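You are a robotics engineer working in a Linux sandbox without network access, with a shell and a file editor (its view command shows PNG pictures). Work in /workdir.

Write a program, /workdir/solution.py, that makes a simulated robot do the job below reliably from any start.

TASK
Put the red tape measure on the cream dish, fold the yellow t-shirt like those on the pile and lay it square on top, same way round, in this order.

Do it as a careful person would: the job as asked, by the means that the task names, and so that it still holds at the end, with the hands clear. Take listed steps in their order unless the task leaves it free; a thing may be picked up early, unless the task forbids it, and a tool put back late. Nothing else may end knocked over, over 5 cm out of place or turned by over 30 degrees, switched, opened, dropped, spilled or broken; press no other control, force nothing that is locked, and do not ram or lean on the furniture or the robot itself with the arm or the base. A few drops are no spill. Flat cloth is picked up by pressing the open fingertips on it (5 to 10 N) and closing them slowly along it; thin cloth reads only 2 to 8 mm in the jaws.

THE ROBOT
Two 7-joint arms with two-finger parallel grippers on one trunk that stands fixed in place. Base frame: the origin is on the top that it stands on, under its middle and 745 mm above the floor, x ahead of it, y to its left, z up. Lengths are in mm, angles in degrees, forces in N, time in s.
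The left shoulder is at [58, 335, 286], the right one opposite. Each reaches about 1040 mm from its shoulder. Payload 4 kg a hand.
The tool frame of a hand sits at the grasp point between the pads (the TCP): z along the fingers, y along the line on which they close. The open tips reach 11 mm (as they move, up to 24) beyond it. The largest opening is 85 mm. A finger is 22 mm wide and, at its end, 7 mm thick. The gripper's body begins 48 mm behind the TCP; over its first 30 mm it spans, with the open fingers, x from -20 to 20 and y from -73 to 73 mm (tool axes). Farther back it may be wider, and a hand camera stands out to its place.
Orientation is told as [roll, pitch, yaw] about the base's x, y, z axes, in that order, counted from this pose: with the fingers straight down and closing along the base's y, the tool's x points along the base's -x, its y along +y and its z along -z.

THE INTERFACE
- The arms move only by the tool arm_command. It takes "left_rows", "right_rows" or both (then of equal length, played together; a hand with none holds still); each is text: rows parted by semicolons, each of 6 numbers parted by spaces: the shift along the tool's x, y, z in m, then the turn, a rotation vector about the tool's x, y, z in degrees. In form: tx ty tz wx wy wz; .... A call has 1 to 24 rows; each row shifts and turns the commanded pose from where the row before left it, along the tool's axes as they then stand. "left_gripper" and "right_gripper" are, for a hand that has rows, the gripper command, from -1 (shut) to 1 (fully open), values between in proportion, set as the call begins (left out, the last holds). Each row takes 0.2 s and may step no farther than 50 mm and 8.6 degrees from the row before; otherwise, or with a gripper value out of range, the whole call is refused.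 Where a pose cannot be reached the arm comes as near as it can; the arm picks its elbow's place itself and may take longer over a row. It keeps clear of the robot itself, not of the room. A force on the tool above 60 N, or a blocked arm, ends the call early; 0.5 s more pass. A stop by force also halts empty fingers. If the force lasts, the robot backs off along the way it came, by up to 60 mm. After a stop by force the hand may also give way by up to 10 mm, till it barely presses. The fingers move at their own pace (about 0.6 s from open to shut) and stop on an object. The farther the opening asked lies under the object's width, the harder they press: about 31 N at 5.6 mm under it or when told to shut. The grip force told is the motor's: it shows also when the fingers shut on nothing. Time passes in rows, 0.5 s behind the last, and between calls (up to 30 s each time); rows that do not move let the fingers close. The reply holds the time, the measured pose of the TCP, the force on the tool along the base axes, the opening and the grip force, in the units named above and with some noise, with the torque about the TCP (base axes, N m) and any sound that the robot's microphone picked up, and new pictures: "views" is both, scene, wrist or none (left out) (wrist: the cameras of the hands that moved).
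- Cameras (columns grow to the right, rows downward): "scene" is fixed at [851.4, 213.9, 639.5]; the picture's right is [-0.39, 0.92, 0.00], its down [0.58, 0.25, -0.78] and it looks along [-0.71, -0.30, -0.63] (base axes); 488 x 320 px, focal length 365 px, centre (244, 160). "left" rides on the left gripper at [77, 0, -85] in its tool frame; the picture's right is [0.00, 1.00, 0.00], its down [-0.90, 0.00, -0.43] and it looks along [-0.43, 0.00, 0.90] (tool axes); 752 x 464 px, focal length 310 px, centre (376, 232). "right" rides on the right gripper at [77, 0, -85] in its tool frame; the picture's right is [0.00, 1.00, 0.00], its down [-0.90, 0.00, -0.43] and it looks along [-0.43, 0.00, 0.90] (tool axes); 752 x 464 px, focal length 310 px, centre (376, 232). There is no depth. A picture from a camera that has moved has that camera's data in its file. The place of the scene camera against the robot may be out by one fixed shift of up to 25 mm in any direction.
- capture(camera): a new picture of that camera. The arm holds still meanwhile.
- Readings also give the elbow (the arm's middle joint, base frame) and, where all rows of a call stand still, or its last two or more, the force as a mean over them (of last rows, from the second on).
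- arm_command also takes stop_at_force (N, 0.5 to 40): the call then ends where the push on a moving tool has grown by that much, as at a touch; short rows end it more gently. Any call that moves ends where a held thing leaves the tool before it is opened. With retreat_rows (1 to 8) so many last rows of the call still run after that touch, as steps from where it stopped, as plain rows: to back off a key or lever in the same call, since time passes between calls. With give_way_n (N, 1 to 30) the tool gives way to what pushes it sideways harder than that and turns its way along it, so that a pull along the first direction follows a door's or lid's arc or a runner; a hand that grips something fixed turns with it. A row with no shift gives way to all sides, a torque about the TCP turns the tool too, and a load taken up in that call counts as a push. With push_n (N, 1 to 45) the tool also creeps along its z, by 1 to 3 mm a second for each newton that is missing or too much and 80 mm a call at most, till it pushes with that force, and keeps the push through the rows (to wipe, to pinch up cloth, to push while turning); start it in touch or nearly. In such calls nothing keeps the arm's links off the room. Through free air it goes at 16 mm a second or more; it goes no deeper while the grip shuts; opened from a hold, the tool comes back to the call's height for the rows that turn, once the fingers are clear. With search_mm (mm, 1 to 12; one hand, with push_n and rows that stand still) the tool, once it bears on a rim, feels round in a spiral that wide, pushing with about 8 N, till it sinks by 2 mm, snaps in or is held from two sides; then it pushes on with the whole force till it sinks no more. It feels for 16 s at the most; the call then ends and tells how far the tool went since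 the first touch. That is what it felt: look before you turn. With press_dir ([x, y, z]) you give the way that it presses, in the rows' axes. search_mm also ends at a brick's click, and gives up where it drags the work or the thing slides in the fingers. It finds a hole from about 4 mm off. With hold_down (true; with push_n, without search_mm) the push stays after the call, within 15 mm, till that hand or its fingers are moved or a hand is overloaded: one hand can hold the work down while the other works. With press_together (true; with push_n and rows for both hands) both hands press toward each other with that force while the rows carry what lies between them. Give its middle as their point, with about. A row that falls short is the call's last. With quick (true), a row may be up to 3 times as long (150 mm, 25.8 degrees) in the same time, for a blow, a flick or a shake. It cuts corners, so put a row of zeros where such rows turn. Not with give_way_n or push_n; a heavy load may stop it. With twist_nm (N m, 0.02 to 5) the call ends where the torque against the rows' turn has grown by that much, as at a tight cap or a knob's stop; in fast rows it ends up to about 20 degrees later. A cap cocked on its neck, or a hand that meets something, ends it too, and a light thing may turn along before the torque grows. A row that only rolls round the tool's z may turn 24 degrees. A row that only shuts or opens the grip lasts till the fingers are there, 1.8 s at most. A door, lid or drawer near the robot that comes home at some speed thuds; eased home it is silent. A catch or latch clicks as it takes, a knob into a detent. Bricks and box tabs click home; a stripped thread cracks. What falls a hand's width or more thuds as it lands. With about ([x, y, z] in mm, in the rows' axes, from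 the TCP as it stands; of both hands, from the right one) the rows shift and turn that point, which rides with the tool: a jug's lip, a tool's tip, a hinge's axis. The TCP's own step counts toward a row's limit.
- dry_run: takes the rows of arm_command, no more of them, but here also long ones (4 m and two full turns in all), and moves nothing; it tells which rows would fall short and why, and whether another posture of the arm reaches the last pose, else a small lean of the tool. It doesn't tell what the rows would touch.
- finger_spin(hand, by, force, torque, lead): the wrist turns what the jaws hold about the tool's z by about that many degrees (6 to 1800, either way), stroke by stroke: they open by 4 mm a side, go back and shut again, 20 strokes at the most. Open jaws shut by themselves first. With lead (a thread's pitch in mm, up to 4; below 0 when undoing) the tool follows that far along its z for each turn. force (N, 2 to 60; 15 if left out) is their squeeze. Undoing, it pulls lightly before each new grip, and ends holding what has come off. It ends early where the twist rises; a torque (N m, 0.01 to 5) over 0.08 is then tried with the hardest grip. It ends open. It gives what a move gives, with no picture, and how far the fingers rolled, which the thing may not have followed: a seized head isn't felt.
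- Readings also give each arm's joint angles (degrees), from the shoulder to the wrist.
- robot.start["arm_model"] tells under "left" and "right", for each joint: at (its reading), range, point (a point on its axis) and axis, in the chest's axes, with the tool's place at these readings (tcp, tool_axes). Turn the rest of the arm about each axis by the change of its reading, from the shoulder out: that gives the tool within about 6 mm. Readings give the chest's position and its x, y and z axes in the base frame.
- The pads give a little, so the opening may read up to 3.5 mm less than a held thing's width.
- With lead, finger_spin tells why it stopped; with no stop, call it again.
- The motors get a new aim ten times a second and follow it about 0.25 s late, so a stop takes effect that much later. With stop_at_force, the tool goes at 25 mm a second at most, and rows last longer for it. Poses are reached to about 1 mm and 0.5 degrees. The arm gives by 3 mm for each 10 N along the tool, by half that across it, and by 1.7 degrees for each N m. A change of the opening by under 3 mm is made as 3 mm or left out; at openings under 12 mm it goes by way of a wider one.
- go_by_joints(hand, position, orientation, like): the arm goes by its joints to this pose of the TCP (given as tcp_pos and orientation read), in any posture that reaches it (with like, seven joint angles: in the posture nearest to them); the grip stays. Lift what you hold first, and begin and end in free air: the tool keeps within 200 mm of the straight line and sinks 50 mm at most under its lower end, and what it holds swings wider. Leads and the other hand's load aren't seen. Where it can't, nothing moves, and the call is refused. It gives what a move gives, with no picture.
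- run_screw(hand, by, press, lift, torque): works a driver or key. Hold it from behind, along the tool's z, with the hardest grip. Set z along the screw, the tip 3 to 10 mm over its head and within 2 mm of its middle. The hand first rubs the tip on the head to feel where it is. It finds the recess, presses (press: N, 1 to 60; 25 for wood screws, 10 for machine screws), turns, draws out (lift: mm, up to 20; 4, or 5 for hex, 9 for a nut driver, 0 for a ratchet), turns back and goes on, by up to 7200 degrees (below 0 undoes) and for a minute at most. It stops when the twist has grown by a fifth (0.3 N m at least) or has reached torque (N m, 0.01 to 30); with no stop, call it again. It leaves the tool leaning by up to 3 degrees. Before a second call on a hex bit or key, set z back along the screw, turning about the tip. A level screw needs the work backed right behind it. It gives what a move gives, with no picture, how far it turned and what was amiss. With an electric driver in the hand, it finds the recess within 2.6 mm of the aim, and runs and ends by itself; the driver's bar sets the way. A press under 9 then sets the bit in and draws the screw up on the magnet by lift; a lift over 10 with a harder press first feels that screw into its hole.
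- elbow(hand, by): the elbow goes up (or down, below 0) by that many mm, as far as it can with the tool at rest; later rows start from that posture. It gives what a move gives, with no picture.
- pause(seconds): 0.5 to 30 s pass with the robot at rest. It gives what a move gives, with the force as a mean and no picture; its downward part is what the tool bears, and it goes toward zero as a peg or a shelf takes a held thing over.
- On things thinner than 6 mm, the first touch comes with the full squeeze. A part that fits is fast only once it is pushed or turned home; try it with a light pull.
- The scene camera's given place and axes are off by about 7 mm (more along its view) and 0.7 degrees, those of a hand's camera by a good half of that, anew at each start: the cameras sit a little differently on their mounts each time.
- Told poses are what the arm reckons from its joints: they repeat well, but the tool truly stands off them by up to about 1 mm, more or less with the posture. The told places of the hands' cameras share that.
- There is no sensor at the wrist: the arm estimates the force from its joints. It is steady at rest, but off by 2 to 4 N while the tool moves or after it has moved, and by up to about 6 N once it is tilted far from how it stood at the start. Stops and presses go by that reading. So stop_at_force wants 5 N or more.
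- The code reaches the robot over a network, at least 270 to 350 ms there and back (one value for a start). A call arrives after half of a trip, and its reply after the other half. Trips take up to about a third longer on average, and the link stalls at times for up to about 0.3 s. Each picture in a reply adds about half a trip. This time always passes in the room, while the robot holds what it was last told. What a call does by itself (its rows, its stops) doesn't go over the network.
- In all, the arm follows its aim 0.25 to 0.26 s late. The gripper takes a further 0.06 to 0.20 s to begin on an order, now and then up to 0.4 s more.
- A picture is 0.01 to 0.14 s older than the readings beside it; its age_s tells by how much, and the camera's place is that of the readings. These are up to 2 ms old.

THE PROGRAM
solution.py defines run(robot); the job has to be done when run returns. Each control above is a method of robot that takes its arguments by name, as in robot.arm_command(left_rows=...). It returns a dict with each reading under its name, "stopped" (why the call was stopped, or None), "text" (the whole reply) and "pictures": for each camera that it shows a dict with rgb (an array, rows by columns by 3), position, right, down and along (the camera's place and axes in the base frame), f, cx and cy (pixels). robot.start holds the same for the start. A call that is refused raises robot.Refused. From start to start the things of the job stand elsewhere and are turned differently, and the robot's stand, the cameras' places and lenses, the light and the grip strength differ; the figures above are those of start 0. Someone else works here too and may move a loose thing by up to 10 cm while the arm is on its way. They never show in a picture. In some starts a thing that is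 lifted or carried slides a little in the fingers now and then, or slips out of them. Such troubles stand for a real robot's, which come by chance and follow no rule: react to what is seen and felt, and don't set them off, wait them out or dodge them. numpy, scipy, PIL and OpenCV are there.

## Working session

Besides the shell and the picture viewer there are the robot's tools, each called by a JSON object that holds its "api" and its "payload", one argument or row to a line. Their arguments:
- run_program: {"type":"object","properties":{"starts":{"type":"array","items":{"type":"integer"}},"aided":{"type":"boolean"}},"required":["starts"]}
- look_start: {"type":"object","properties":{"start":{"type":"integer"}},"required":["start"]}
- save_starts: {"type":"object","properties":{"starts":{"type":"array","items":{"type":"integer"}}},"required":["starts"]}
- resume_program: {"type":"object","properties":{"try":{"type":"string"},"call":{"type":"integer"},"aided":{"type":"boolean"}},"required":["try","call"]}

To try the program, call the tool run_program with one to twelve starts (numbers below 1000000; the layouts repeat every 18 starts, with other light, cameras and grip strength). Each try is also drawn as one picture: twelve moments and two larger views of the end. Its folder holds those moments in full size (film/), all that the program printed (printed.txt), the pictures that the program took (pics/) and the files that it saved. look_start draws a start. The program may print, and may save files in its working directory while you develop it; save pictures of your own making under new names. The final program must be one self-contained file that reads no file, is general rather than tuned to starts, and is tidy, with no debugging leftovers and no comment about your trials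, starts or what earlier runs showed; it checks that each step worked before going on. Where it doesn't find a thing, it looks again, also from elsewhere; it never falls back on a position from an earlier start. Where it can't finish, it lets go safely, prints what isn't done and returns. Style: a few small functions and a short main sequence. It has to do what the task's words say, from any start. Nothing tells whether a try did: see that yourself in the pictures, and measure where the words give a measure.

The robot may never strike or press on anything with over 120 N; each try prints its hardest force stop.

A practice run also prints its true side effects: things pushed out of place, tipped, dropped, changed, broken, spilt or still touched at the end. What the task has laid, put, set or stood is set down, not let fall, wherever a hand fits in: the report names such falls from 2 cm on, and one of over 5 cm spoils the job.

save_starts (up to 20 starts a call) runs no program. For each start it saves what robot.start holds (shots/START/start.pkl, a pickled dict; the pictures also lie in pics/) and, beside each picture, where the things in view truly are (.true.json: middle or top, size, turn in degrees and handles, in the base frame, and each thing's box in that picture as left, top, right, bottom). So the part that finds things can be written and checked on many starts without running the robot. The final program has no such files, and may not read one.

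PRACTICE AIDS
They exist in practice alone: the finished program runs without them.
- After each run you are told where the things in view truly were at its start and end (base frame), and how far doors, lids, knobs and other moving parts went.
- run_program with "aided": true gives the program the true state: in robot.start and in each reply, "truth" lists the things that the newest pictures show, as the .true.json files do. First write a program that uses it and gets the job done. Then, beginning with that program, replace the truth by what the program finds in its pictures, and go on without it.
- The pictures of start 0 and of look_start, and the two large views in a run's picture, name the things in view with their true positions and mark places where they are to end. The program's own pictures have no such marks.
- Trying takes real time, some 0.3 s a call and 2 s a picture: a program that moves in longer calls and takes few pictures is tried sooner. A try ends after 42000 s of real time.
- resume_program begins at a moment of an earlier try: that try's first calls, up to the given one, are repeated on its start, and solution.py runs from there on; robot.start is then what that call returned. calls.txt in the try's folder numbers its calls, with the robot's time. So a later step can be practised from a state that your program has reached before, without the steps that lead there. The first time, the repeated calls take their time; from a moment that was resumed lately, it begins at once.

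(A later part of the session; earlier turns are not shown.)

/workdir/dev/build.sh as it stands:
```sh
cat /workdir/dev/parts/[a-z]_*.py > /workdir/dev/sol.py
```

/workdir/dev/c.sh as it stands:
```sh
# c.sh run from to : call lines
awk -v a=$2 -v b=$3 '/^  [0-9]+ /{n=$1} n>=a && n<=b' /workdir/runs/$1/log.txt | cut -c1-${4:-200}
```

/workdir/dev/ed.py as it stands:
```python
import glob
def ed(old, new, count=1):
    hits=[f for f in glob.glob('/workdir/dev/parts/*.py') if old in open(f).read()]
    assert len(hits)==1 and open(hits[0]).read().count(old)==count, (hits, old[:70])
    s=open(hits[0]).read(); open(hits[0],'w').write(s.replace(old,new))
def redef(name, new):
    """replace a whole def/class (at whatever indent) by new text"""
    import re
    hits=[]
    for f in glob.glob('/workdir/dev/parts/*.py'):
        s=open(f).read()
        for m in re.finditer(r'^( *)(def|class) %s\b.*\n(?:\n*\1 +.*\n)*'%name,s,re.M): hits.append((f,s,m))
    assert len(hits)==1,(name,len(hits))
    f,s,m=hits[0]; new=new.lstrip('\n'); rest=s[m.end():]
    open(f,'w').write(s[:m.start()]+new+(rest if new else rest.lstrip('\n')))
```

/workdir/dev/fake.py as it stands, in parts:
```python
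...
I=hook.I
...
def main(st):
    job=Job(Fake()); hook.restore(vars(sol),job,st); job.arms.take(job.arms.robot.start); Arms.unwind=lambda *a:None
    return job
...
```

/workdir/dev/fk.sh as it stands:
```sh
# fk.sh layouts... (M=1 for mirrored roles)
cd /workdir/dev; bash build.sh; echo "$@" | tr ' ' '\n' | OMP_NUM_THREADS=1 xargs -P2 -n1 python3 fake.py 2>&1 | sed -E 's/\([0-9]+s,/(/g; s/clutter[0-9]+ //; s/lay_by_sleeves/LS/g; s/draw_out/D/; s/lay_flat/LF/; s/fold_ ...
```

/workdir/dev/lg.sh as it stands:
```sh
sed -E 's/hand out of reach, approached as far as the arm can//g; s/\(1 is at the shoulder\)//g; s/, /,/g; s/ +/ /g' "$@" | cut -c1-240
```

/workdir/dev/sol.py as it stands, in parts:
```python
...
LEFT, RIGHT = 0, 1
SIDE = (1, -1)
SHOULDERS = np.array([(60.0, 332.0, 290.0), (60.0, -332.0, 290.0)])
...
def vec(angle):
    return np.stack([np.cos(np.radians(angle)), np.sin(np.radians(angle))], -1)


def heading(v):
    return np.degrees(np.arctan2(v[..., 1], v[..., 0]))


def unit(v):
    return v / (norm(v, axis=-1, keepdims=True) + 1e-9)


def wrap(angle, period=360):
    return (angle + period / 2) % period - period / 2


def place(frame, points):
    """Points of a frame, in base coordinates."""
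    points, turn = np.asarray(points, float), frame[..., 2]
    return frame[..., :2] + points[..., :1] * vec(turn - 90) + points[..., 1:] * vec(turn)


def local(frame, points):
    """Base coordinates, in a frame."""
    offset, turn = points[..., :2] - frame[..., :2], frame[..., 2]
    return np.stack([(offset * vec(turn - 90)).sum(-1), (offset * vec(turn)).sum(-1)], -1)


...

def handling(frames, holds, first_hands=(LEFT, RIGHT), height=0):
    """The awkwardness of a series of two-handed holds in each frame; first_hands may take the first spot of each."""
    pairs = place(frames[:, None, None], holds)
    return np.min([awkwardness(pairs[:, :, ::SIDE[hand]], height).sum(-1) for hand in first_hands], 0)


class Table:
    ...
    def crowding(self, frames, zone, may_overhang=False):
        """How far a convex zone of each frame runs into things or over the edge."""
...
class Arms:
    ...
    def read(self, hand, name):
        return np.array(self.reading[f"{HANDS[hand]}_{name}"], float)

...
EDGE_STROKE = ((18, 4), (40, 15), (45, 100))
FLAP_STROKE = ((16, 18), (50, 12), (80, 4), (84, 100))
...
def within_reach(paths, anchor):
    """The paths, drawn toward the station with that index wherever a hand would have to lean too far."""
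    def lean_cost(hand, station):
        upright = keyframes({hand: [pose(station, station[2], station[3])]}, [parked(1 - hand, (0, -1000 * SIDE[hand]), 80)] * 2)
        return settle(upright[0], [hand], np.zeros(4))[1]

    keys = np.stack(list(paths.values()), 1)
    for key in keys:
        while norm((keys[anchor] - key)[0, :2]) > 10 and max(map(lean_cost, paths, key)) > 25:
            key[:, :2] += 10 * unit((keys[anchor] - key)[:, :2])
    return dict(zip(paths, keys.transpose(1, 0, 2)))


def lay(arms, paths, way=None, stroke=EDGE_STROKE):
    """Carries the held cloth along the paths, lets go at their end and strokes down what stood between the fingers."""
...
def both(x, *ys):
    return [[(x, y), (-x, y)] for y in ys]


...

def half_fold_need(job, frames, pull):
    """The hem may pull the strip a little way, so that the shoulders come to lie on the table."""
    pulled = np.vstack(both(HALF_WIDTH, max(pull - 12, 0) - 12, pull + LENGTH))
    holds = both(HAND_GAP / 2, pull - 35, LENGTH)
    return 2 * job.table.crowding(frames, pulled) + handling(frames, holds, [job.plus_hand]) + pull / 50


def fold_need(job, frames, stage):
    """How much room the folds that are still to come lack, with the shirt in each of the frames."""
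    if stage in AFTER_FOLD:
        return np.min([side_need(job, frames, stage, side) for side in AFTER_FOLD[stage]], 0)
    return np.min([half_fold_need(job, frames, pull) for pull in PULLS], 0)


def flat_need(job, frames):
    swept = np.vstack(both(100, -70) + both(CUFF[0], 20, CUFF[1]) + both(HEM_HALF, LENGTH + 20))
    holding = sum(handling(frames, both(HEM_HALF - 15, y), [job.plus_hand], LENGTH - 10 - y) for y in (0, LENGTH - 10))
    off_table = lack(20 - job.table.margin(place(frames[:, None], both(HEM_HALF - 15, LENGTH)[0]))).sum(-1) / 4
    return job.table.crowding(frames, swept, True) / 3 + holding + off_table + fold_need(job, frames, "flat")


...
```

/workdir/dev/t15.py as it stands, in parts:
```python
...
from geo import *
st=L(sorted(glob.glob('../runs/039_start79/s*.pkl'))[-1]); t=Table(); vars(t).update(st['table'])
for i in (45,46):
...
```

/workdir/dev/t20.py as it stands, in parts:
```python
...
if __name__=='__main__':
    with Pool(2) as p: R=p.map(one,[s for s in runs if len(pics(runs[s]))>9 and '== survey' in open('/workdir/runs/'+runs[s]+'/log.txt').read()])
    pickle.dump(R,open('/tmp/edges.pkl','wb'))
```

View /workdir/dev/v.png

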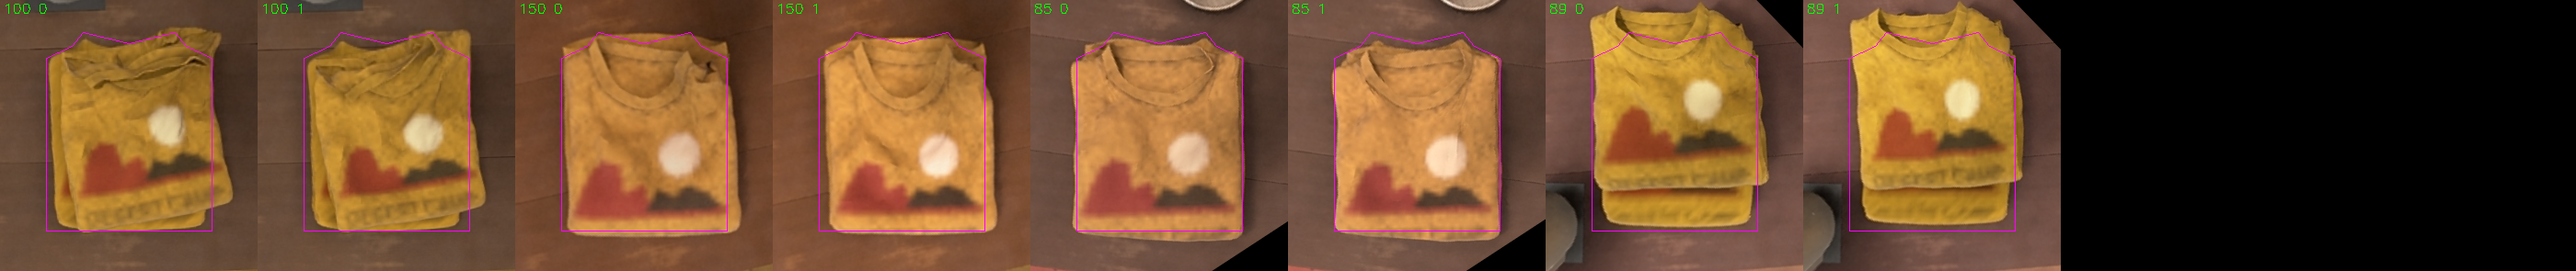

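```bash
cd /workdir/dev; grep -H "NOTE" ../runs/0{38,39,40,41}_start*/log.txt | sed 's/..\/runs\///; s/\/log.txt//; s/hand out of reach, approached as far as the arm can//; s/F\[[^]]*\]//g' | cut -c1-260; grep -n "NOTE" ../runs/041_start100/log.txt | cut -c200-500; grep -n "^241" ../runs/041_start100/calls.txt | cut -c1-900
```

```text
038_start64:  277 t=618  l:[232,483,117][-1,3,88]  w27.6 q[78,-63,74,52] r:[228,330,102][22,27,-86]  w27.6 q[96,47,22,-2]  NOTE right : row 1 (row 1: the arm would meet the other arm; short by 12.0 mm and 2.0 degrees)
038_start64:  283 t=626  r:[228,330,105][21,27,-87]  w52.8 q[95,46,21,-2]  NOTE right : row 1 (row 1: the arm would meet the other arm; short by 31.0 mm and 0.0 degrees)
038_start86:  184 t=416  l:[73,83,28][-2,-6,139]  w44.4 q[65,35,-25,-78] r:[190,-6,22][-4,-18,139]  w43.9 q[34,40,-25,-79]  NOTE left : row 8 (row 8: the arm would meet the robot's body; short by 6.0 mm and 1.0 degrees)
038_start86:  203 t=451  l:[73,84,29][-2,-6,139]  w44.4 q[77,32,-9,-49] r:[191,-4,23][-4,-18,139]  w44.4 q[33,40,-27,-97]  NOTE left : row 8 (row 8: the arm would meet the robot's body; short by 6.0 mm and 1.0 degrees)
038_start86:  222 t=486  l:[74,83,34][-3,-7,139]  w44.4 q[71,32,-16,-59] r:[192,-3,28][-3,-14,139]  w44.4 q[40,37,-21,-89]  NOTE left : row 7 (row 7: the arm would meet the robot's body; short by 5.0 mm and 0.0 degrees)
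040_start82:  249 t=589  l:[211,483,116][1,2,89]  w27.7 q[78,-67,70,49] r:[234,328,113][23,28,-85]  w27.7 q[95,46,21,-5]  NOTE right : row 2 (row 2: the arm would meet the other arm; short by 31.0 mm and 7.0 degrees)
041_start100:  241 t=543  l:[192,478,104][6,8,88]  w28.0 q[-50,16,0,142] r:[189,336,104][6,30,-91]  w28.0 q[78,44,-3,0]  NOTE right : row 4 (row 4: the arm would meet the robot's body; short by 5.0 mm and 3.0 degrees)
(row 4: the arm would meet the robot's body; short by 5.0 mm and 3.0 degrees)
241:241 542.6 s arm_command
```

```bash
cd /workdir/dev; cat fake.py; cat hook.py | head -120
```

```text
# kinematic fake: runs the cloth steps with ideal perception, reports costs / setbacks
import pickle,sys,glob,time,traceback; sys.path.insert(0,'/workdir/dev')
import sol, hook; from sol import *; from geo import L, truth
I=hook.I
class Fake:
    class Refused(Exception): pass
    def __init__(s):
        s.p={'left':np.array([320,420,340.]),'right':np.array([320,-420,340.])}; s.R={h:Rotation.from_euler('z',180,degrees=True).as_matrix()@FINGERS_DOWN for h in HANDS}; s.w={h:85 for h in HANDS}; s.t=0; s.start=s.reading(); s.lean=0
    def reading(s,stopped=None):
        d={'stopped':stopped,'text':''}
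        for h in HANDS: d.update({h+'_tcp_pos':s.p[h].copy(),h+'_orientation':Rotation.from_matrix(s.R[h]@FINGERS_DOWN).as_euler('xyz',degrees=True),h+'_gripper_width':max(s.w[h],7),h+'_joint angles':np.zeros(7),h+'_wrist_force':np.zeros(3)})
        return d
    def arm_command(s,**k):
        rs={h:np.array([[float(x) for x in r.split()] for r in k[h+'_rows'].split(';')]) for h in HANDS if h+'_rows' in k}; s.t+=0.85
        for i in range(len(next(iter(rs.values())))):
            for h,r in rs.items():
                assert len(r)<=24 and norm(r[i,:3])<=(.15 if k.get("quick") else .05) and norm(r[i,3:])<=8.6,r[i]
                s.p[h]+=s.R[h]@r[i,:3]*1000; s.R[h]=s.R[h]@Rotation.from_rotvec(r[i,3:],degrees=True).as_matrix(); s.lean=max(s.lean,np.degrees(np.arccos(min(1,-s.R[h][2,2]))))
                if h+'_gripper' in k: assert abs(k[h+'_gripper'])<=1; s.w[h]=(k[h+'_gripper']+1)*42.5
            s.t+=0.2
            if 'stop_at_force' in k and len(rs)==2 and norm(s.p['left']-s.p['right'])>450: return s.reading('as much as')
        return s.reading()
def main(st):
    job=Job(Fake()); hook.restore(vars(sol),job,st); job.arms.take(job.arms.robot.start); Arms.unwind=lambda *a:None
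    return job
last={}
def site_(job,need,f=sol.site):
    out=f(job,need); last[need.__name__]=out[0]; log.append(f'{need.__name__[:-5]}{I(out[0])}:{out[1]:.0f}'.replace(' ','')); return out
class V:
    def cloths(s,h=0): return [(resample(place(last['tail_need'],[(0,400),(60,300),(0,100),(-60,300)]),2),None)]
def examine_(job,frame,spots=((0,110),(0,350)),stages=()):
    for sp in spots: job.arms.look(place(frame,sp))
    st=stages[0] if stages else 'hem out' if len(spots)==1 else 'flat'
    job.shirt=Shirt(st,frame,resample(place(frame,SHAPES.get(st,SHAPES['flat'])),2))
sol.site=site_; sol.shoulders_shift=lambda *a:np.zeros(2); sol.let_go=lambda a:log.append('LETGO'); sol.examine=examine_; Arms.view=lambda s,h:V(); sol.locate_pile=lambda job,*a:job.arms.look(a[0]); sol.edge_near=lambda o,g:g; sol.shift_dish=lambda job,g:log.append('dish')
def wrapstep(n):
    f=getattr(sol,n)
    def g(job,*a):
        r=job.arms.robot; r.lean=0; t=r.t; out=f(job,*a)
        if out is not False: log.append(f'{n}({r.t-t:.0f}s,L{r.lean:.0f})')
        return out
    setattr(sol,n,g)
for n in 'draw_out lay_by_sleeves lay_flat make_room fold_side fold_in_half lay_on_pile'.split(): wrapstep(n)
if __name__=='__main__':
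  for s in map(int,sys.argv[1:]):
    fs=sorted(f for f in glob.glob('/workdir/runs/*/s*_move_tape.pkl') if int(f.split('start')[1].split('/')[0])%18==s)
    if not fs: continue
    log=[]; t0=time.time(); job=main(L(fs[-1]))
    from geo import P,pics
    job.table.things['tape']=[(*truth(s)['red tape measure']['centre'][:2],26)]; job.table.things.pop('clutter',0); job.table.find_clutter([View(P(f),int('right' in f),job.table) for f in pics(fs[-1].split('/')[-2])[1:9]]); del job.table.things['tape'],job.table.things['shirt']
    try:
        job.home=job.dish; park=job.parking=dish_parking(job); log=[f'clutter{len(job.table.things.get("clutter",[]))} park{I(job.dish)}>{I(park)}']; job.dish=park; job.table.things['dish']=[(*park,56)]; heap=job.shirt.outline; seq=[]
        for i in range(12):
            seq.append(tuple(job.shirt))
            if advance_shirt(job): sol.pat_down(job); break
    except Setback as e: log.append('SETBACK '+str(e)+' '+str([f'{f.name}:{f.lineno}' for f in traceback.extract_tb(e.__traceback__) if 'sol' in f.filename]))
    pickle.dump((vars(job.table),job.home,last,job.pile,seq),open(f'/tmp/fk{s}_0.pkl','wb'))
    print(s,'t=%.0f cpu=%.0f'%(job.arms.robot.t,time.time()-t0),*log,flush=True)
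# dev wrapper: logs calls and steps to log.txt, pickles job state (s<call>.pkl) at step boundaries
import sys, time, pickle, traceback, functools, os
import numpy as np
I=lambda a:np.round(np.asarray(a,float)).astype(int).tolist()
class Stop(BaseException): pass
class Spy:
    def __init__(s,r,G,n=0): s.r=r; s.start=r.start; s.Refused=r.Refused; s.n=n; s.t0=time.time(); s.G=G; s.truth={}; s.note(r.start); s.time=0; s.npic=0
    def note(s,r):
        new={}
        for t in r.get('truth') or []:
            if t['name'] not in new or t['centre'][2]>new[t['name']]['centre'][2]: new[t['name']]=t
        s.truth.update(new)
    def __getattr__(s,name):
        def call(**kw):
            try: r=getattr(s.r,name)(**kw)
            except s.Refused as e: print('REFUSED',name,e); s.n+=1; raise
            s.n+=1; s.note(r); s.time=r.get('time_s',s.time)
            if name=='capture':
                s.npic+=1; print(f"  {s.n} pic#{s.npic} {kw['camera']}"); return r
            hs=[h for h in ('left','right') if h+'_rows' in kw or kw.get('hand')==h]
            print(f"  {s.n} t={r['time_s']:.0f}",'' if name=='arm_command' else name,*(f"{h[0]}:{I(r[h+'_tcp_pos'])}{I(r[h+'_orientation'])} F{I(r[h+'_wrist_force'])}{' z%.1f'%r[h+'_tcp_pos'][2] if 'push_n' in kw else ''} w{r[h+'_gripper_width']} q{I(np.array(r[h+'_joint angles'])[[0,1,2,6]])}".replace(', ',',') for h in hs),*(k for k in kw if k in('push_n','stop_at_force')),('STOP '+r['stopped'][:170]) if r['stopped'] else '',*('NOTE '+t[:260] for t in r['text'].split('\n') if 'reach' in t or 'sound' in t or 'heard' in t))
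            return r
        return call
def state(job):
    d={k:v for k,v in vars(job).items() if k not in('arms','views','table','shirt')}
    return dict(job=d,table=dict(vars(job.table)),shirt=tuple(job.shirt) if job.shirt else None,truth=getattr(job.arms.robot,'truth',{}))
def restore(G,job,st):
    vars(job).update(st['job']); vars(job.table).update(st['table']); job.shirt=G['Shirt'](*st['shirt']) if st['shirt'] else None
def instrument(G,save=True):
    def trace(name,after=None):
        f=G[name]
        @functools.wraps(f)
        def g(*a,**k):
            job=a[0]; r=job.arms.robot
            if not after:
                print(f'== {name} call {r.n} t={r.time:.0f} real={time.time()-r.t0:.0f}')
                if save: pickle.dump(state(job),open(f's{r.n:03d}_{name}.pkl','wb'))
                if G.get('_stop') and G['_stop'](name,job): raise Stop()
            out=f(*a,**k)
            if after: after(job,out,a)
            return out
        G[name]=g
    def exam(job,out,a):
        r=job.arms.robot; t=r.truth.get('yellow t-shirt',{}); sh=job.shirt
        ag=G['fit'](job.table,sh.outline,G['SHAPES'][sh.stage],[sh.frame[2]])[1] if sh.stage in G['SHAPES'] else 0
        print('-> shirt',sh.stage,I(sh.frame),'agree %.2f hem %.1f area %.0f'%(ag,G['find_hem'](sh.outline,sh.frame[2])[1],G['area'](sh.outline)/1000),'open',t.get('lies_open'),'pic#%d'%r.npic,str(I(G['local'](sh.frame,np.array(t['own_corners'])))).replace(' ','') if 'own_corners' in t and sh.stage!='crumpled' else '')
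        if save: pickle.dump(dict(state(job),npic=r.npic),open(f'e{r.n:03d}.pkl','wb'))
    for n in G['_steps']:
        if n in G: trace(n)
    trace('examine',exam)
    trace('site',lambda job,out,a:print('-> site',a[1].__name__,I(out[0]),'%.1f'%out[1]))
    trace('feel_table',lambda job,out,a:print('-> table z %.1f'%job.table.z,I(G['heading'](job.table.normals)),I(job.table.distances),job.arms.robot.truth.get('cream dish',{}).get('foot_top_z')))
    def loc(job,out,a):
        t=job.arms.robot.truth.get({'d':'cream dish','p':'folded yellow t-shirt','t':'red tape measure'}[a[2][0]])
        print('-> found',a[2],I(out),'err',t and I(out[:2]-t['centre'][:2]))
    trace('locate',loc)
    trace('calibrate',lambda job,out,a:print('-> calib',np.round(job.table.camera_shifts[a[1]],1)))
    trace('lay_on_pile',lambda job,out,a:'yellow t-shirt' in job.arms.robot.truth and (job.arms.look(G['place'](job.pile,(0,108)),380),result(G,job)))
    trace('finish_pile',lambda job,out,a:(result(G,job),print('-> square',out,'pic#%d'%job.arms.robot.npic),G.get('SIDEVIEW',1) and side(G,job)))
    trace('shoulders_shift',lambda job,out,a:print('-> shift',I(G['local'](a[1],a[1][:2]+out)),'pic#%d'%job.arms.robot.npic))
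    trace('locate_pile',lambda job,out,a:setattr(job,'top0',job.arms.robot.truth.get('folded yellow t-shirt')))
    trace('dish_parking',lambda job,out,a:print('-> parking',I(job.dish),I(out)))
STEPS='survey move_tape slide_dish unfold lay_by_sleeves lay_flat make_room fold_side fold_in_half lay_on_pile finish_pile'.split()
def wrap(G,stop=None,resume=None,limit=900,real=3300):
    main=G['run']; G['_steps']=STEPS; G['_stop']=lambda n,job:((job.arms.robot.time>limit or time.time()-job.arms.robot.t0>real) and not job.arms.holding) or (stop and stop(n,job))
    def run(robot):
        out=sys.stdout; sys.stdout=open('log.txt','a',buffering=1); instrument(G)
        try:
            if resume:
                path,f=resume; job=G['Job'](Spy(robot,G,int(os.path.basename(path)[1:4]))); restore(G,job,pickle.load(open(path,'rb'))); job.arms.take(robot.start); f(job)
            else: main(Spy(robot,G))
        except Stop: print('STOPPED BY HOOK')
        except Exception: print('CRASH',traceback.format_exc())
        print('END'); sys.stdout=out
    return run
def variant():
    """pops the next line of dev/queue.txt"""
    import fcntl
    with open('/workdir/dev/queue.txt','r+') as f:
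        fcntl.flock(f,fcntl.LOCK_EX); ls=f.read().split('\n'); f.seek(0); f.truncate(); f.write('\n'.join(ls[1:]))
    return eval(ls[0])
def snap(job,cam='scene'):
    r=job.arms.robot; r.capture(camera=cam); t=r.truth['yellow t-shirt']
    print('-> snap pic#%d z hem/sleeve/neck'%r.npic,[round(c[2]) for c in [*t['own_corners'],t['neck']]])
def result(G,job):
    if 'yellow t-shirt' not in job.arms.robot.truth: return
    job.arms.robot.capture(camera='scene'); t=job.arms.robot.truth['yellow t-shirt']; c=G['local'](job.pile,np.array(t['corners']))
    print('-> result box',str(I(c)).replace(' ',''),'neck',I(G['local'](job.pile,np.array(t['neck']))),'own',str(I(G['local'](job.pile,np.array(t['own_corners'])))).replace(' ',''),'top',round(t['top_z']-job.table.z),'under',I(G['local'](job.pile,np.array(job.arms.robot.truth['folded yellow t-shirt']['centre']))-G['local'](job.pile,np.array(job.top0['centre']))),'pic#%d'%job.arms.robot.npic)
def side(G,job):
    opts=[]
    for x in (1,-1):
        for h in (0,1):
            for t in (0,180):
                sp=G['place'](job.pile,(x*175,108+(20 if t==0 else -20))); opts.append({h:[G['pose'](sp,85,G['easy_yaw'](h,sp,job.pile[2]+t),45*x*G['vec'](job.pile[2]+90))]})
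    (h,(p,)),=job.arms.easiest(opts).items()
    try:
        job.arms.approach({h:G['pose'](p,200,p[3])}); job.arms.move({h:[p+[0,0,80,0,0,0],p]}); job.arms.view(h); print('-> side pic#%d'%job.arms.robot.npic); job.arms.move({h:[G['pose'](p,200,p[3])]})
    except G['Setback'] as e: print('side view failed',e)
```

```bash
cd /workdir/dev
grep -n -E "==|->|Setback" ../runs/041_start97/log.txt | sed -n '14,60p' | cut -c1-170; python3 t11.py 041
```

```text
94:-> site tail_need [311, -247, 112] 0.2
95:-> site hem_out_need [-122, 51, 349] 15.1
96:-> site flat_need [319, -207, 104] 22.9
97:-> site tail_need [311, -247, 112] 0.2
98:-> site hem_out_need [-122, 51, 349] 15.1
99:-> site flat_need [311, -227, 103] 22.9
100:-> site tail_need [304, -426, 114] 0.3
101:-> site hem_out_need [-114, 55, 349] 18.3
102:-> site flat_need [319, -259, 102] 28.7
103:-> parking [40, 175] [40, 175]
104:== unfold call 79 t=181 real=205
105:-> site tail_need [304, -426, 114] 0.3
130:== lay_by_sleeves call 103 t=233 real=706
131:-> site hem_out_need [-114, 55, 349] 18.3
144:-> shirt hem out [-106, 58, -15] agree 0.00 hem 4.4 area 90 open 0.61 pic#29 [[154,421],[-159,419],[-215,178],[205,208]]
145:== lay_flat call 115 t=271 real=1042
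146:-> site flat_need [319, -259, 102] 28.7
166:-> shirt flat [322, -255, 103] agree 0.80 hem 15.3 area 98 open 0.73 pic#33 [[-138,427],[111,414],[85,141],[-211,104]]
167:== make_room call 134 t=316 real=1283
168:== fold_side call 134 t=316 real=1284
187:-> shirt plus open [334, -254, 103] agree 0.84 hem 11.2 area 63 open 0.5 pic#37 [[-49,427],[101,415],[74,141],[22,116]]
188:== make_room call 152 t=355 real=1434
208:-> shirt plus open [96, -284, 78] agree 0.90 hem 21.7 area 103 open 0.7 pic#41 [[-44,429],[111,419],[240,100],[18,122]]
209:== make_room call 171 t=396 real=1627
210:== fold_side call 171 t=396 real=1628
231:-> shirt strip [92, -278, 77] agree 0.93 hem 18.7 area 69 open 0.47 pic#45 [[-42,423],[51,419],[-57,95],[18,118]]
232:== make_room call 191 t=442 real=1869
241:Setback: the fingers shut on nothing
255:-> shirt strip [91, -278, 77] agree 0.92 hem 20.0 area 68 open 0.47 pic#49 [[-42,424],[48,417],[-54,98],[19,119]]
256:== make_room call 212 t=479 real=2117
265:Setback: the fingers shut on nothing
279:-> shirt strip [92, -278, 78] agree 0.92 hem 19.5 area 68 open 0.47 pic#53 [[-42,424],[44,417],[-54,99],[20,119]]
280:== make_room call 233 t=517 real=2347
289:Setback: the fingers shut on nothing
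304:-> shirt strip [92, -278, 79] agree 0.92 hem 17.6 area 67 open 0.46 pic#57 [[-44,422],[44,415],[-54,99],[21,119]]
305:== unfold call 255 t=558 real=2626
306:-> site tail_need [304, -426, 114] 0.3
329:== lay_by_sleeves call 277 t=603 real=2983
330:-> site hem_out_need [-114, 55, 349] 18.3
346:-> shirt crumpled [-122, -65, 9] agree 0.00 hem 19.7 area 99 open 0.66 pic#62 
356:== lay_by_sleeves call 301 t=660 real=3374
357:-> site hem_out_need [-114, 55, 349] 18.3
371:-> shirt hem out [-119, 35, -10] agree 0.00 hem 2.9 area 88 open 0.6 pic#67 [[149,425],[-149,423],[-236,222],[204,225]]
372:== lay_flat call 314 t=696 real=3667
373:-> site flat_need [319, -259, 102] 28.7
393:-> shirt flat [359, -251, 107] agree 0.76 hem 17.5 area 90 open 0.68 pic#71 [[-138,432],[108,419],[59,171],[-230,107]]
394:== make_room call 333 t=742 real=3896
00 [] pulled [-16,-24] relS [[68,71],[-76,73]] strip hem pinch [[66,413],[-81,402]] | rel [[68,107],[-75,85]] pinch [[61,40],[-77,38]] hem [[-26,44],[37,39]] neck [5,6] turn -9
22 [] pulled [-9,46] relS [[65,126],[-82,127]] strip hem pinch [[81,406],[-70,407]] | rel [[77,69],[-70,66]] pinch [[65,40],[-66,41]] hem [[-39,47],[32,69]] neck [-10,1] turn -1
50 [] pulled [-2,3] relS [[73,59],[-71,58]] strip hem pinch [[67,402],[-77,413]] | rel [[78,64],[-66,59]] pinch [[68,40],[-65,41]] hem [[-22,41],[51,58]] neck [2,9] turn -2
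76 [] pulled [1,81] relS [[72,142],[-74,142]] strip hem pinch [[78,410],[-70,406]] | rel [[71,66],[-75,69]] pinch [[67,40],[-64,40]] hem [[-35,41],[24,47]] neck [1,11] turn 1
84 [] pulled [-1,28] relS [[68,87],[-79,88]] strip hem pinch [[81,405],[-69,413]] | rel [[71,70],[-76,69]] pinch [[66,40],[-63,40]] hem [[-37,35],[34,47]] neck [-11,11] turn -1
85 [] pulled [14,70] relS [[79,147],[-66,145]] strip hem pinch [[76,407],[-70,404]] | rel [[72,74],[-72,88]] pinch [[65,39],[-66,41]] hem [[-58,27],[23,44]] neck [4,14] turn 6
88 [] pulled [-3,56] relS [[69,130],[-78,129]] strip hem pinch [[83,404],[-69,407]] | rel [[73,72],[-74,69]] pinch [[68,39],[-65,39]] hem [[-35,36],[22,36]] neck [10,9] turn -1
89 [] pulled [-1,1] relS [[-73,69],[76,70]] strip hem pinch [[-74,417],[71,413]] | rel [[-69,64],[79,70]] pinch [[-61,39],[72,48]] hem [[-42,44],[39,51]] neck [-2,8] turn -2
95 [] pulled [1,56] relS [[74,126],[-73,126]] strip hem pinch [[82,406],[-69,408]] | rel [[75,61],[-72,60]] pinch [[64,40],[-68,40]] hem [[-48,44],[37,66]] neck [6,6] turn -1
98 [] pulled [9,55] relS [[78,126],[-68,126]] strip hem pinch [[79,403],[-71,405]] | rel [[71,69],[-74,72]] pinch [[67,40],[-66,41]] hem [[-32,40],[22,43]] neck [3,7] turn 1
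```

```bash
cd /workdir/dev; bash c.sh 041_start97 192 200 230;  bash c.sh 041_start97 121 131 230; R=330 python3 ex.py 4 1.5 041_97:e134,e152,e171,e191
```

```text
  192 t=446  l:[348,302,310][0,0,154] F[0,0,0] w85.1 q[29,-2,22,19] r:[251,-33,304][0,0,-95] F[0,2,2] w85.1 q[69,7,14,30] 
  193 t=449  l:[257,58,213][0,0,77] F[0,0,0] w85.1 q[51,11,-3,49] r:[206,-186,213][0,0,-103] F[0,1,-1] w85.1 q[62,-8,15,29] 
  194 pic#46 right
  195 pic#47 left
  196 t=453  l:[260,58,26][4,0,77] F[1,0,3] w39.5 q[50,35,-2,54] r:[207,-182,25][-3,-12,-103] F[-1,1,2] w38.8 q[59,33,14,43] 
  197 t=454  l:[259,58,25][4,0,77] F[0,1,8] z25.3 w39.5 q[50,36,-2,54] r:[208,-183,24][-4,-11,-103] F[-1,2,9] z24.2 w38.8 q[58,33,13,44] push_n 
  198 t=456  l:[254,59,26][5,0,77] F[1,-1,10] z26.4 w25.8 q[49,36,-3,54] r:[202,-181,25][-5,-11,-102] F[1,0,9] z25.3 w25.8 q[57,33,12,44] push_n 
  199 t=457  l:[245,61,28][7,0,77] F[3,-1,9] z27.5 w0.0 q[47,36,-5,55] r:[192,-179,26][-7,-11,-102] F[4,0,10] z26.4 w2.7 q[54,33,9,45] push_n 
Setback: the fingers shut on nothing
  200 t=458  r:[190,-178,27][-1,-12,-103] F[0,-1,12] w2.7 q[66,32,15,37] 
  121 t=283  l:[326,102,21][2,0,107] F[-1,2,10] z21.0 w45.6 q[36,36,-4,33] r:[263,-184,22][-2,-7,-136] F[-1,-1,8] z22.2 w45.2 q[32,33,-3,8] push_n 
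  122 t=284  l:[323,100,22][3,0,107] F[0,2,13] z22.1 w35.7 q[36,36,-4,33] r:[261,-180,23][-2,-6,-136] F[3,-3,8] z23.1 w36.5 q[32,33,-3,7] push_n 
  123 t=285  l:[319,99,23][3,0,107] F[2,1,9] z22.9 w25.8 q[36,36,-5,34] r:[259,-178,24][-3,-7,-136] F[2,-2,10] z24.2 w23.9 q[31,33,-4,8] push_n 
  124 t=287  l:[306,95,24][5,0,107] F[-1,0,10] z23.8 w2.7 q[35,36,-6,34] r:[249,-169,25][-5,-6,-136] F[1,-1,6] z24.6 w2.3 q[30,33,-7,8] push_n 
  125 t=293  l:[433,-290,435][-26,-15,16] F[2,2,0] w2.3 q[56,42,-24,101] r:[198,-349,441][-2,-4,-168] F[-1,0,-1] w2.3 q[9,-21,10,12] 
  126 t=298  l:[351,156,29][0,0,11] F[0,0,1] w2.3 q[16,36,-20,107] r:[105,106,29][0,-3,-169] F[0,-2,1] w2.3 q[64,45,-27,-95] 
  127 t=300  l:[351,155,28][0,0,11] F[0,1,0] w27.7 q[16,36,-20,106] r:[105,106,29][0,-3,-169] F[0,-2,1] w28.5 q[64,45,-27,-95] 
  128 t=302  l:[341,199,128][1,-2,11] F[1,1,0] w27.7 q[1,20,-31,123] r:[96,150,129][0,-5,-169] F[-1,1,1] w28.5 q[61,40,-35,-90] 
  129 t=305  l:[417,267,226][0,0,76] F[0,1,0] w85.1 q[-6,14,-20,89] r:[252,55,222][0,0,-157] F[-1,1,0] w85.1 q[35,27,-41,-58] 
  130 t=308 go_by_joints r:[252,56,223][0,0,-157] F[-1,0,0] w85.1 q[57,22,-9,-44] 
  131 t=312  l:[408,424,364][0,0,-164] F[0,1,0] w85.1 q[-12,6,4,0] r:[297,-152,352][0,0,-135] F[-1,0,0] w85.1 q[37,-2,0,9] 
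```

View /workdir/dev/v.png

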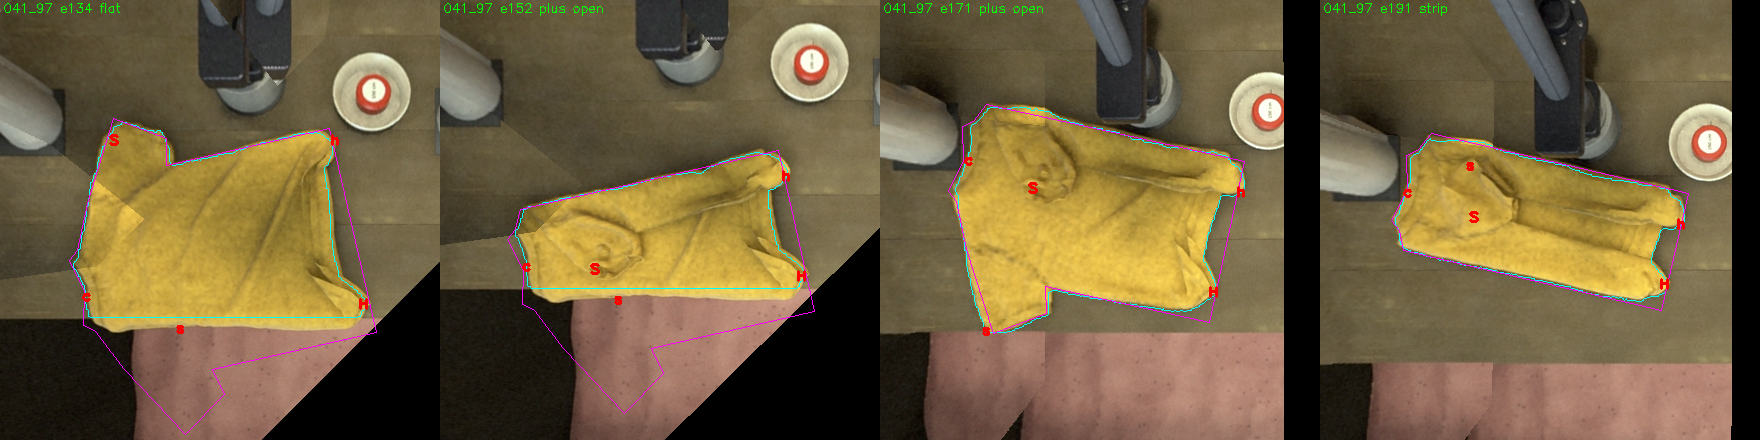

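```bash
cd /workdir/dev; cp -r parts parts_041b; cat > /tmp/e1.py <<'E'
from ed import *
ed('''def handling(frames,''','''def outward_twists(pairs):
    """How far each wrist must turn from the middle of its range for its camera to face away from the other hand."""
    line = wrap(heading(pairs[..., LEFT, :] - pairs[..., RIGHT, :]) - 90)
    return 90 + SIDE * (line[..., None] - heading(pairs - SHOULDERS[:, :2]))


def handling(frames,''')
ed('''def half_fold_need(job, frames, pull):''','''def packet_need(job, frames):
    """On the way from these frames to the pile the hands are so close that one camera has to face outward."""
    across = SIDE[job.plus_hand] * 100
    there, on_pile = place(frames[:, None], both(across, -35)[0]), place(job.pile, both(-across, 50)[0])
    return np.maximum(np.maximum(outward_twists(there), outward_twists(on_pile)).min(-1) - 125, 0) / 4


def half_fold_need(job, frames, pull):''')
ed('''    return 2 * job.table.crowding(frames, pulled) + handling(frames, holds, [job.plus_hand]) + pull / 50''',
'''    packets = np.c_[place(frames, (0, pull)), frames[:, 2]]
    return 2 * job.table.crowding(frames, pulled) + handling(frames, holds, [job.plus_hand]) + packet_need(job, packets) + pull / 50''')
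ed('''+ holding + off_table + fold_need(job, frames, "flat")''','''+ holding + off_table + packet_need(job, frames) / 2 + fold_need(job, frames, "flat")''')
ed('''    for key in keys:
        while norm((keys[anchor] - key)[0, :2]) > 10 and max(map(lean_cost, paths, key)) > 25:
            key[:, :2] += 10 * unit((keys[anchor] - key)[:, :2])
''','''    for key in keys:
        gap = norm((key[0] - key[-1])[:2])
        for hand, own, other, goal in zip(paths, key, key[::-1], keys[anchor]):
            while norm((goal - own)[:2]) > 10 and lean_cost(hand, own) > 25:
                own[:2] += 5 * unit((goal - own)[:2])
                other[:2] = own[:2] + gap * unit((other - own)[:2])
''')
ed('''drawn toward the station with that index wherever a hand would have to lean too far."""''','''drawn toward the station with that index wherever a hand would have to lean too far; the hands keep their gap."""''')
E
python3 - <<'E'
import re
s=open('fake.py').read()
if 'PINCHLOG' not in s:
    s=s.replace("def wrapstep(n):","""# PINCHLOG
def leans(arms,f): return ''.join(str(I(local(f,f[:2]+arms.poses[h,4:]))).replace(' ','')+'io'[int(vec(arms.poses[h,3]+180)@(arms.poses[h]-arms.poses[1-h])[:2]>0)] for h in (0,1))
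def pinch_(arms,grips,yaws,bite,thickness=2,brush=0,f=sol.pinch):
    f(arms,grips,yaws,bite,thickness,brush)
    if thickness>=4: log.append(('P' if brush else 'H')+str(I([*arms.poses[:,:2].mean(0),(grips[0][2]+180*bool(brush))%360])).replace(' ','')+leans(arms,grips[0]))
def lay_(arms,paths,way=None,stroke=EDGE_STROKE,f=sol.lay):
    if stroke is FLAP_STROKE:
        fr=np.array([0,0,way+180.]); log.append('S'+str(I(local(JOB[0].pile,arms.poses)[:,1])).replace(' ','')); st=arms.stay
        arms.stay=lambda *a,**k:(log.append('R'+leans(arms,fr)),st(*a,**k)); f(arms,paths,way,stroke); del arms.stay; log.append('E'+str(I(local(JOB[0].pile,arms.poses)[:,1])).replace(' ',''))
    else: f(arms,paths,way,stroke)
sol.pinch=pinch_; sol.lay=lay_; JOB=[0]
def wrapstep(n):""").replace("job=main(L(fs[-1]))","job=JOB[0]=main(L(fs[-1]))")
    open('fake.py','w').write(s)
E
echo BEFORE; bash fk.sh $(seq 0 17) | sed -E 's/cpu=[0-9]+ //; s/tail.*LS\(L[0-9]+\) //; s/\(L[0-9]+\)//g'; PYTHONPATH=. python3 /tmp/e1.py; echo AFTER;  bash fk.sh $(seq 0 17) | sed -E 's/cpu=[0-9]+ //; s/tail.*LS\(L[0-9]+\) //; s/\(L[0-9]+\)//g'
```

```text
BEFORE
0 park[348,205]>[510,495] flat[544,-126,138]:4 LF FS FS H[245,144,138][-16,-8]o[0,-10]i FH P[429,-22,138][8,-16]o[-8,-17]i S[255,255] R[0,35]o[-25,29]i E[-12,-12] LP
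1 park[339,229]>[465,420] flat[541,-147,138]:4 LF FS FS H[239,120,138][-18,-9]o[0,-10]i FH P[410,-31,138][9,-16]o[-6,-17]i S[255,255] R[0,35]o[-25,30]i E[-12,-12] LP
2 park[438,382]>[438,382] flat[384,-178,111]:5 LF FS MR FS H[248,167,136][-16,-9]o[0,-10]i FH P[428,-4,136][8,-16]o[-7,-16]i S[255,255] R[7,34]o[-9,34]i E[-12,-12] LP
3 park[353,137]>[300,450] flat[537,-143,138]:4 LF FS FS H[235,124,138][-20,-9]o[0,-10]i FH P[406,-27,138][9,-16]o[-6,-17]i S[255,255] R[2,35]o[-15,33]i E[-12,-12] LP
4 park[315,270]>[390,495] flat[529,-79,137]:5 LF FS MR FS H[212,166,131][-19,-8]o[0,-10]i FH P[362,-7,131][12,-16]o[-3,-16]i S[255,255] R[9,35]o[-7,35]i E[-12,-12] LP
5 park[327,51]>[540,120] flat[352,-178,117]:11 LF FS MR FS H[203,196,138][-27,-8]o[-1,-10]i FH P[374,45,138][9,-16]o[-6,-17]i S[255,255] R[8,37]o[-8,29]i E[-12,-12] LP
6 park[393,439]>[393,439] flat[533,159,205]:1 LF FS FS H[168,-12,205][8,-9]i[17,3]o FH P[461,125,205][9,-16]o[-7,-16]i S[255,255] R[0,35]o[-40,21]i E[-12,-12] LP
7 park[39,174]>[39,174] flat[319,-259,102]:29 LF FS MR FS MR H[170,63,104][-12,-10]o[-5,-9]i FH P[242,-216,104][33,-14]o[21,-14]i S[255,255] R[2,14]o[-16,-2]i E[-12,28] LP
8 park[327,411]>[327,411] flat[440,-114,120]:6 LF FS MR FS H[239,204,141][-20,-9]o[0,-10]i FH P[416,60,141][8,-16]o[-8,-16]i S[255,255] R[0,35]o[-19,28]i E[-12,-12] LP
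9 park[255,254]>[255,254] flat[335,-239,104]:12 LF FS MR FS MR H[164,100,140][-22,3]o[-11,-9]i FH P[339,-46,140][13,-16]o[-2,-17]i S[255,255] R[1,35]o[-28,30]i E[-12,-12] LP
10 park[44,199]>[44,199] flat[392,166,248]:10 LF FS MR FS MR H[169,-125,243][8,-9]i[20,-9]o FH P[316,163,243][-7,-18]i[-44,-16]i S[255,255] R[3,2]i[-30,23]i E[-12,-12] LP
11 park[331,185]>[435,495] flat[529,-91,137]:5 LF FS FS H[234,184,137][-19,-9]o[0,-10]i FH P[416,15,137][8,-17]o[-7,-16]i S[255,255] R[1,35]o[-16,35]i E[-12,-12] LP
12 park[218,359]>[218,359] flat[448,-170,124]:5 LF FS FS H[220,162,124][-15,-9]o[0,-10]i FH P[372,-59,124][14,-16]o[-1,-17]i S[255,255] R[9,34]o[-7,34]i E[-12,-12] LP
13 park[348,123]>[480,540] flat[432,-106,118]:6 LF FS MR FS H[246,215,144][-20,-8]o[0,-10]i FH P[431,81,144][9,-16]o[-7,-17]i S[255,255] R[0,35]o[-25,29]i E[-12,-12] LP
14 park[335,480]>[335,480] flat[408,-94,120]:7 LF FS FS MR H[211,220,143][-27,-9]o[0,-10]i FH P[393,83,143][8,-17]o[-8,-16]i S[255,255] R[-1,35]o[-25,24]i E[-12,-12] LP
15 park[312,459]>[312,459] flat[432,-106,118]:6 LF FS FS MR H[262,228,150][-19,-8]o[0,-10]i FH P[461,115,150][8,-16]o[-8,-16]i S[255,255] R[1,35]o[-30,29]i E[-12,-12] LP
16 park[331,414]>[331,414] flat[505,-59,137]:6 LF FS MR FS H[183,195,129][-26,-9]o[-4,-9]i FH P[339,2,129][13,-16]o[-2,-16]i S[255,255] R[0,35]o[-30,27]i E[-12,-12] LP
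17 park[503,-160]>[503,-160] flat[228,286,310]:5 LF FS FS MR H[443,30,4][4,-10]i[-5,-10]o FH P[216,12,4][5,-17]i[18,3]o S[185,185] R[-25,30]i[0,35]o E[-12,-12] LP
AFTER
0 park[348,205]>[510,495] flat[544,-126,138]:4 LF FS FS H[245,144,138][-16,-8]o[0,-10]i FH P[429,-22,138][8,-16]o[-8,-17]i S[255,255] R[0,35]o[-25,29]i E[-12,-12] LP
1 park[339,229]>[465,420] flat[541,-147,138]:4 LF FS FS H[239,120,138][-18,-9]o[0,-10]i FH P[410,-31,138][9,-16]o[-6,-17]i S[255,255] R[0,35]o[-25,30]i E[-12,-12] LP
2 park[438,382]>[438,382] flat[384,-178,111]:5 LF FS MR FS H[248,167,136][-16,-9]o[0,-10]i FH P[428,-4,136][8,-16]o[-7,-16]i S[255,255] R[7,34]o[-9,34]i E[-12,-12] LP
3 park[353,137]>[300,450] flat[537,-143,138]:4 LF FS FS H[235,124,138][-20,-9]o[0,-10]i FH P[406,-27,138][9,-16]o[-6,-17]i S[255,255] R[2,35]o[-15,33]i E[-12,-12] LP
4 park[315,270]>[390,495] flat[529,-79,137]:5 LF FS MR FS H[212,166,131][-19,-8]o[0,-10]i FH P[362,-7,131][12,-16]o[-3,-16]i S[255,255] R[9,35]o[-7,35]i E[-12,-12] LP
5 park[327,51]>[540,120] flat[352,-178,117]:11 LF FS MR FS H[203,196,138][-27,-8]o[-1,-10]i FH P[374,45,138][9,-16]o[-6,-17]i S[255,255] R[8,37]o[-8,29]i E[-12,-12] LP
6 park[393,439]>[393,439] flat[544,-150,138]:3 LF FS FS H[245,120,138][-16,-9]o[0,-10]i FH P[429,-46,138][8,-16]o[-8,-17]i S[255,255] R[1,35]o[-40,22]i E[-12,-12] LP
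7 park[39,174]>[39,174] flat[319,-259,102]:29 LF FS MR FS MR H[170,63,104][-12,-10]o[-5,-9]i FH P[242,-216,104][33,-14]o[21,-14]i S[255,255] R[2,14]o[-16,-2]i E[-12,23] LP
8 park[327,411]>[327,411] flat[440,-114,120]:6 LF FS MR FS H[239,204,141][-20,-9]o[0,-10]i FH P[416,60,141][8,-16]o[-8,-16]i S[255,255] R[0,35]o[-19,28]i E[-12,-12] LP
9 park[255,254]>[255,254] flat[335,-239,104]:12 LF FS MR FS MR H[164,100,140][-22,3]o[-11,-9]i FH P[339,-46,140][13,-16]o[-2,-17]i S[255,255] R[1,35]o[-28,30]i E[-12,-12] LP
10 park[44,199]>[44,199] flat[355,-239,106]:11 LF FS MR FS MR H[168,102,114][-15,-9]o[-8,-10]i FH P[300,-193,114][23,-17]o[10,-16]i S[255,255] R[21,36]o[0,11]i E[-12,-12] LP
11 park[331,185]>[435,495] flat[529,-91,137]:5 LF FS FS H[234,184,137][-19,-9]o[0,-10]i FH P[416,15,137][8,-17]o[-7,-16]i S[255,255] R[1,35]o[-16,35]i E[-12,-12] LP
12 park[218,359]>[218,359] flat[448,-170,124]:5 LF FS FS H[220,162,124][-15,-9]o[0,-10]i FH P[372,-59,124][14,-16]o[-1,-17]i S[255,255] R[9,34]o[-7,34]i E[-12,-12] LP
13 park[348,123]>[480,540] flat[432,-106,118]:6 LF FS MR FS H[246,215,144][-20,-8]o[0,-10]i FH P[431,81,144][9,-16]o[-7,-17]i S[255,255] R[0,35]o[-25,29]i E[-12,-12] LP
14 park[335,480]>[335,480] flat[408,-94,120]:7 LF FS FS MR H[211,220,143][-27,-9]o[0,-10]i FH P[393,83,143][8,-17]o[-8,-16]i S[255,255] R[-1,35]o[-25,24]i E[-12,-12] LP
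15 park[312,459]>[312,459] flat[432,-106,118]:6 LF FS FS MR H[262,228,150][-19,-8]o[0,-10]i FH P[461,115,150][8,-16]o[-8,-16]i S[255,255] R[1,35]o[-30,29]i E[-12,-12] LP
16 park[331,414]>[331,414] flat[505,-59,137]:6 LF FS MR FS H[183,195,129][-26,-9]o[-4,-9]i FH P[339,2,129][13,-16]o[-2,-16]i S[255,255] R[0,35]o[-30,27]i E[-12,-12] LP
17 park[503,-160]>[435,-540] flat[224,-130,45]:1 LF FS FS H[509,155,45][4,-10]i[-5,-8]o FH P[305,-49,45][-3,-16]i[13,-16]o S[185,249] R[-25,29]i[0,35]o E[-12,-12] LP
```

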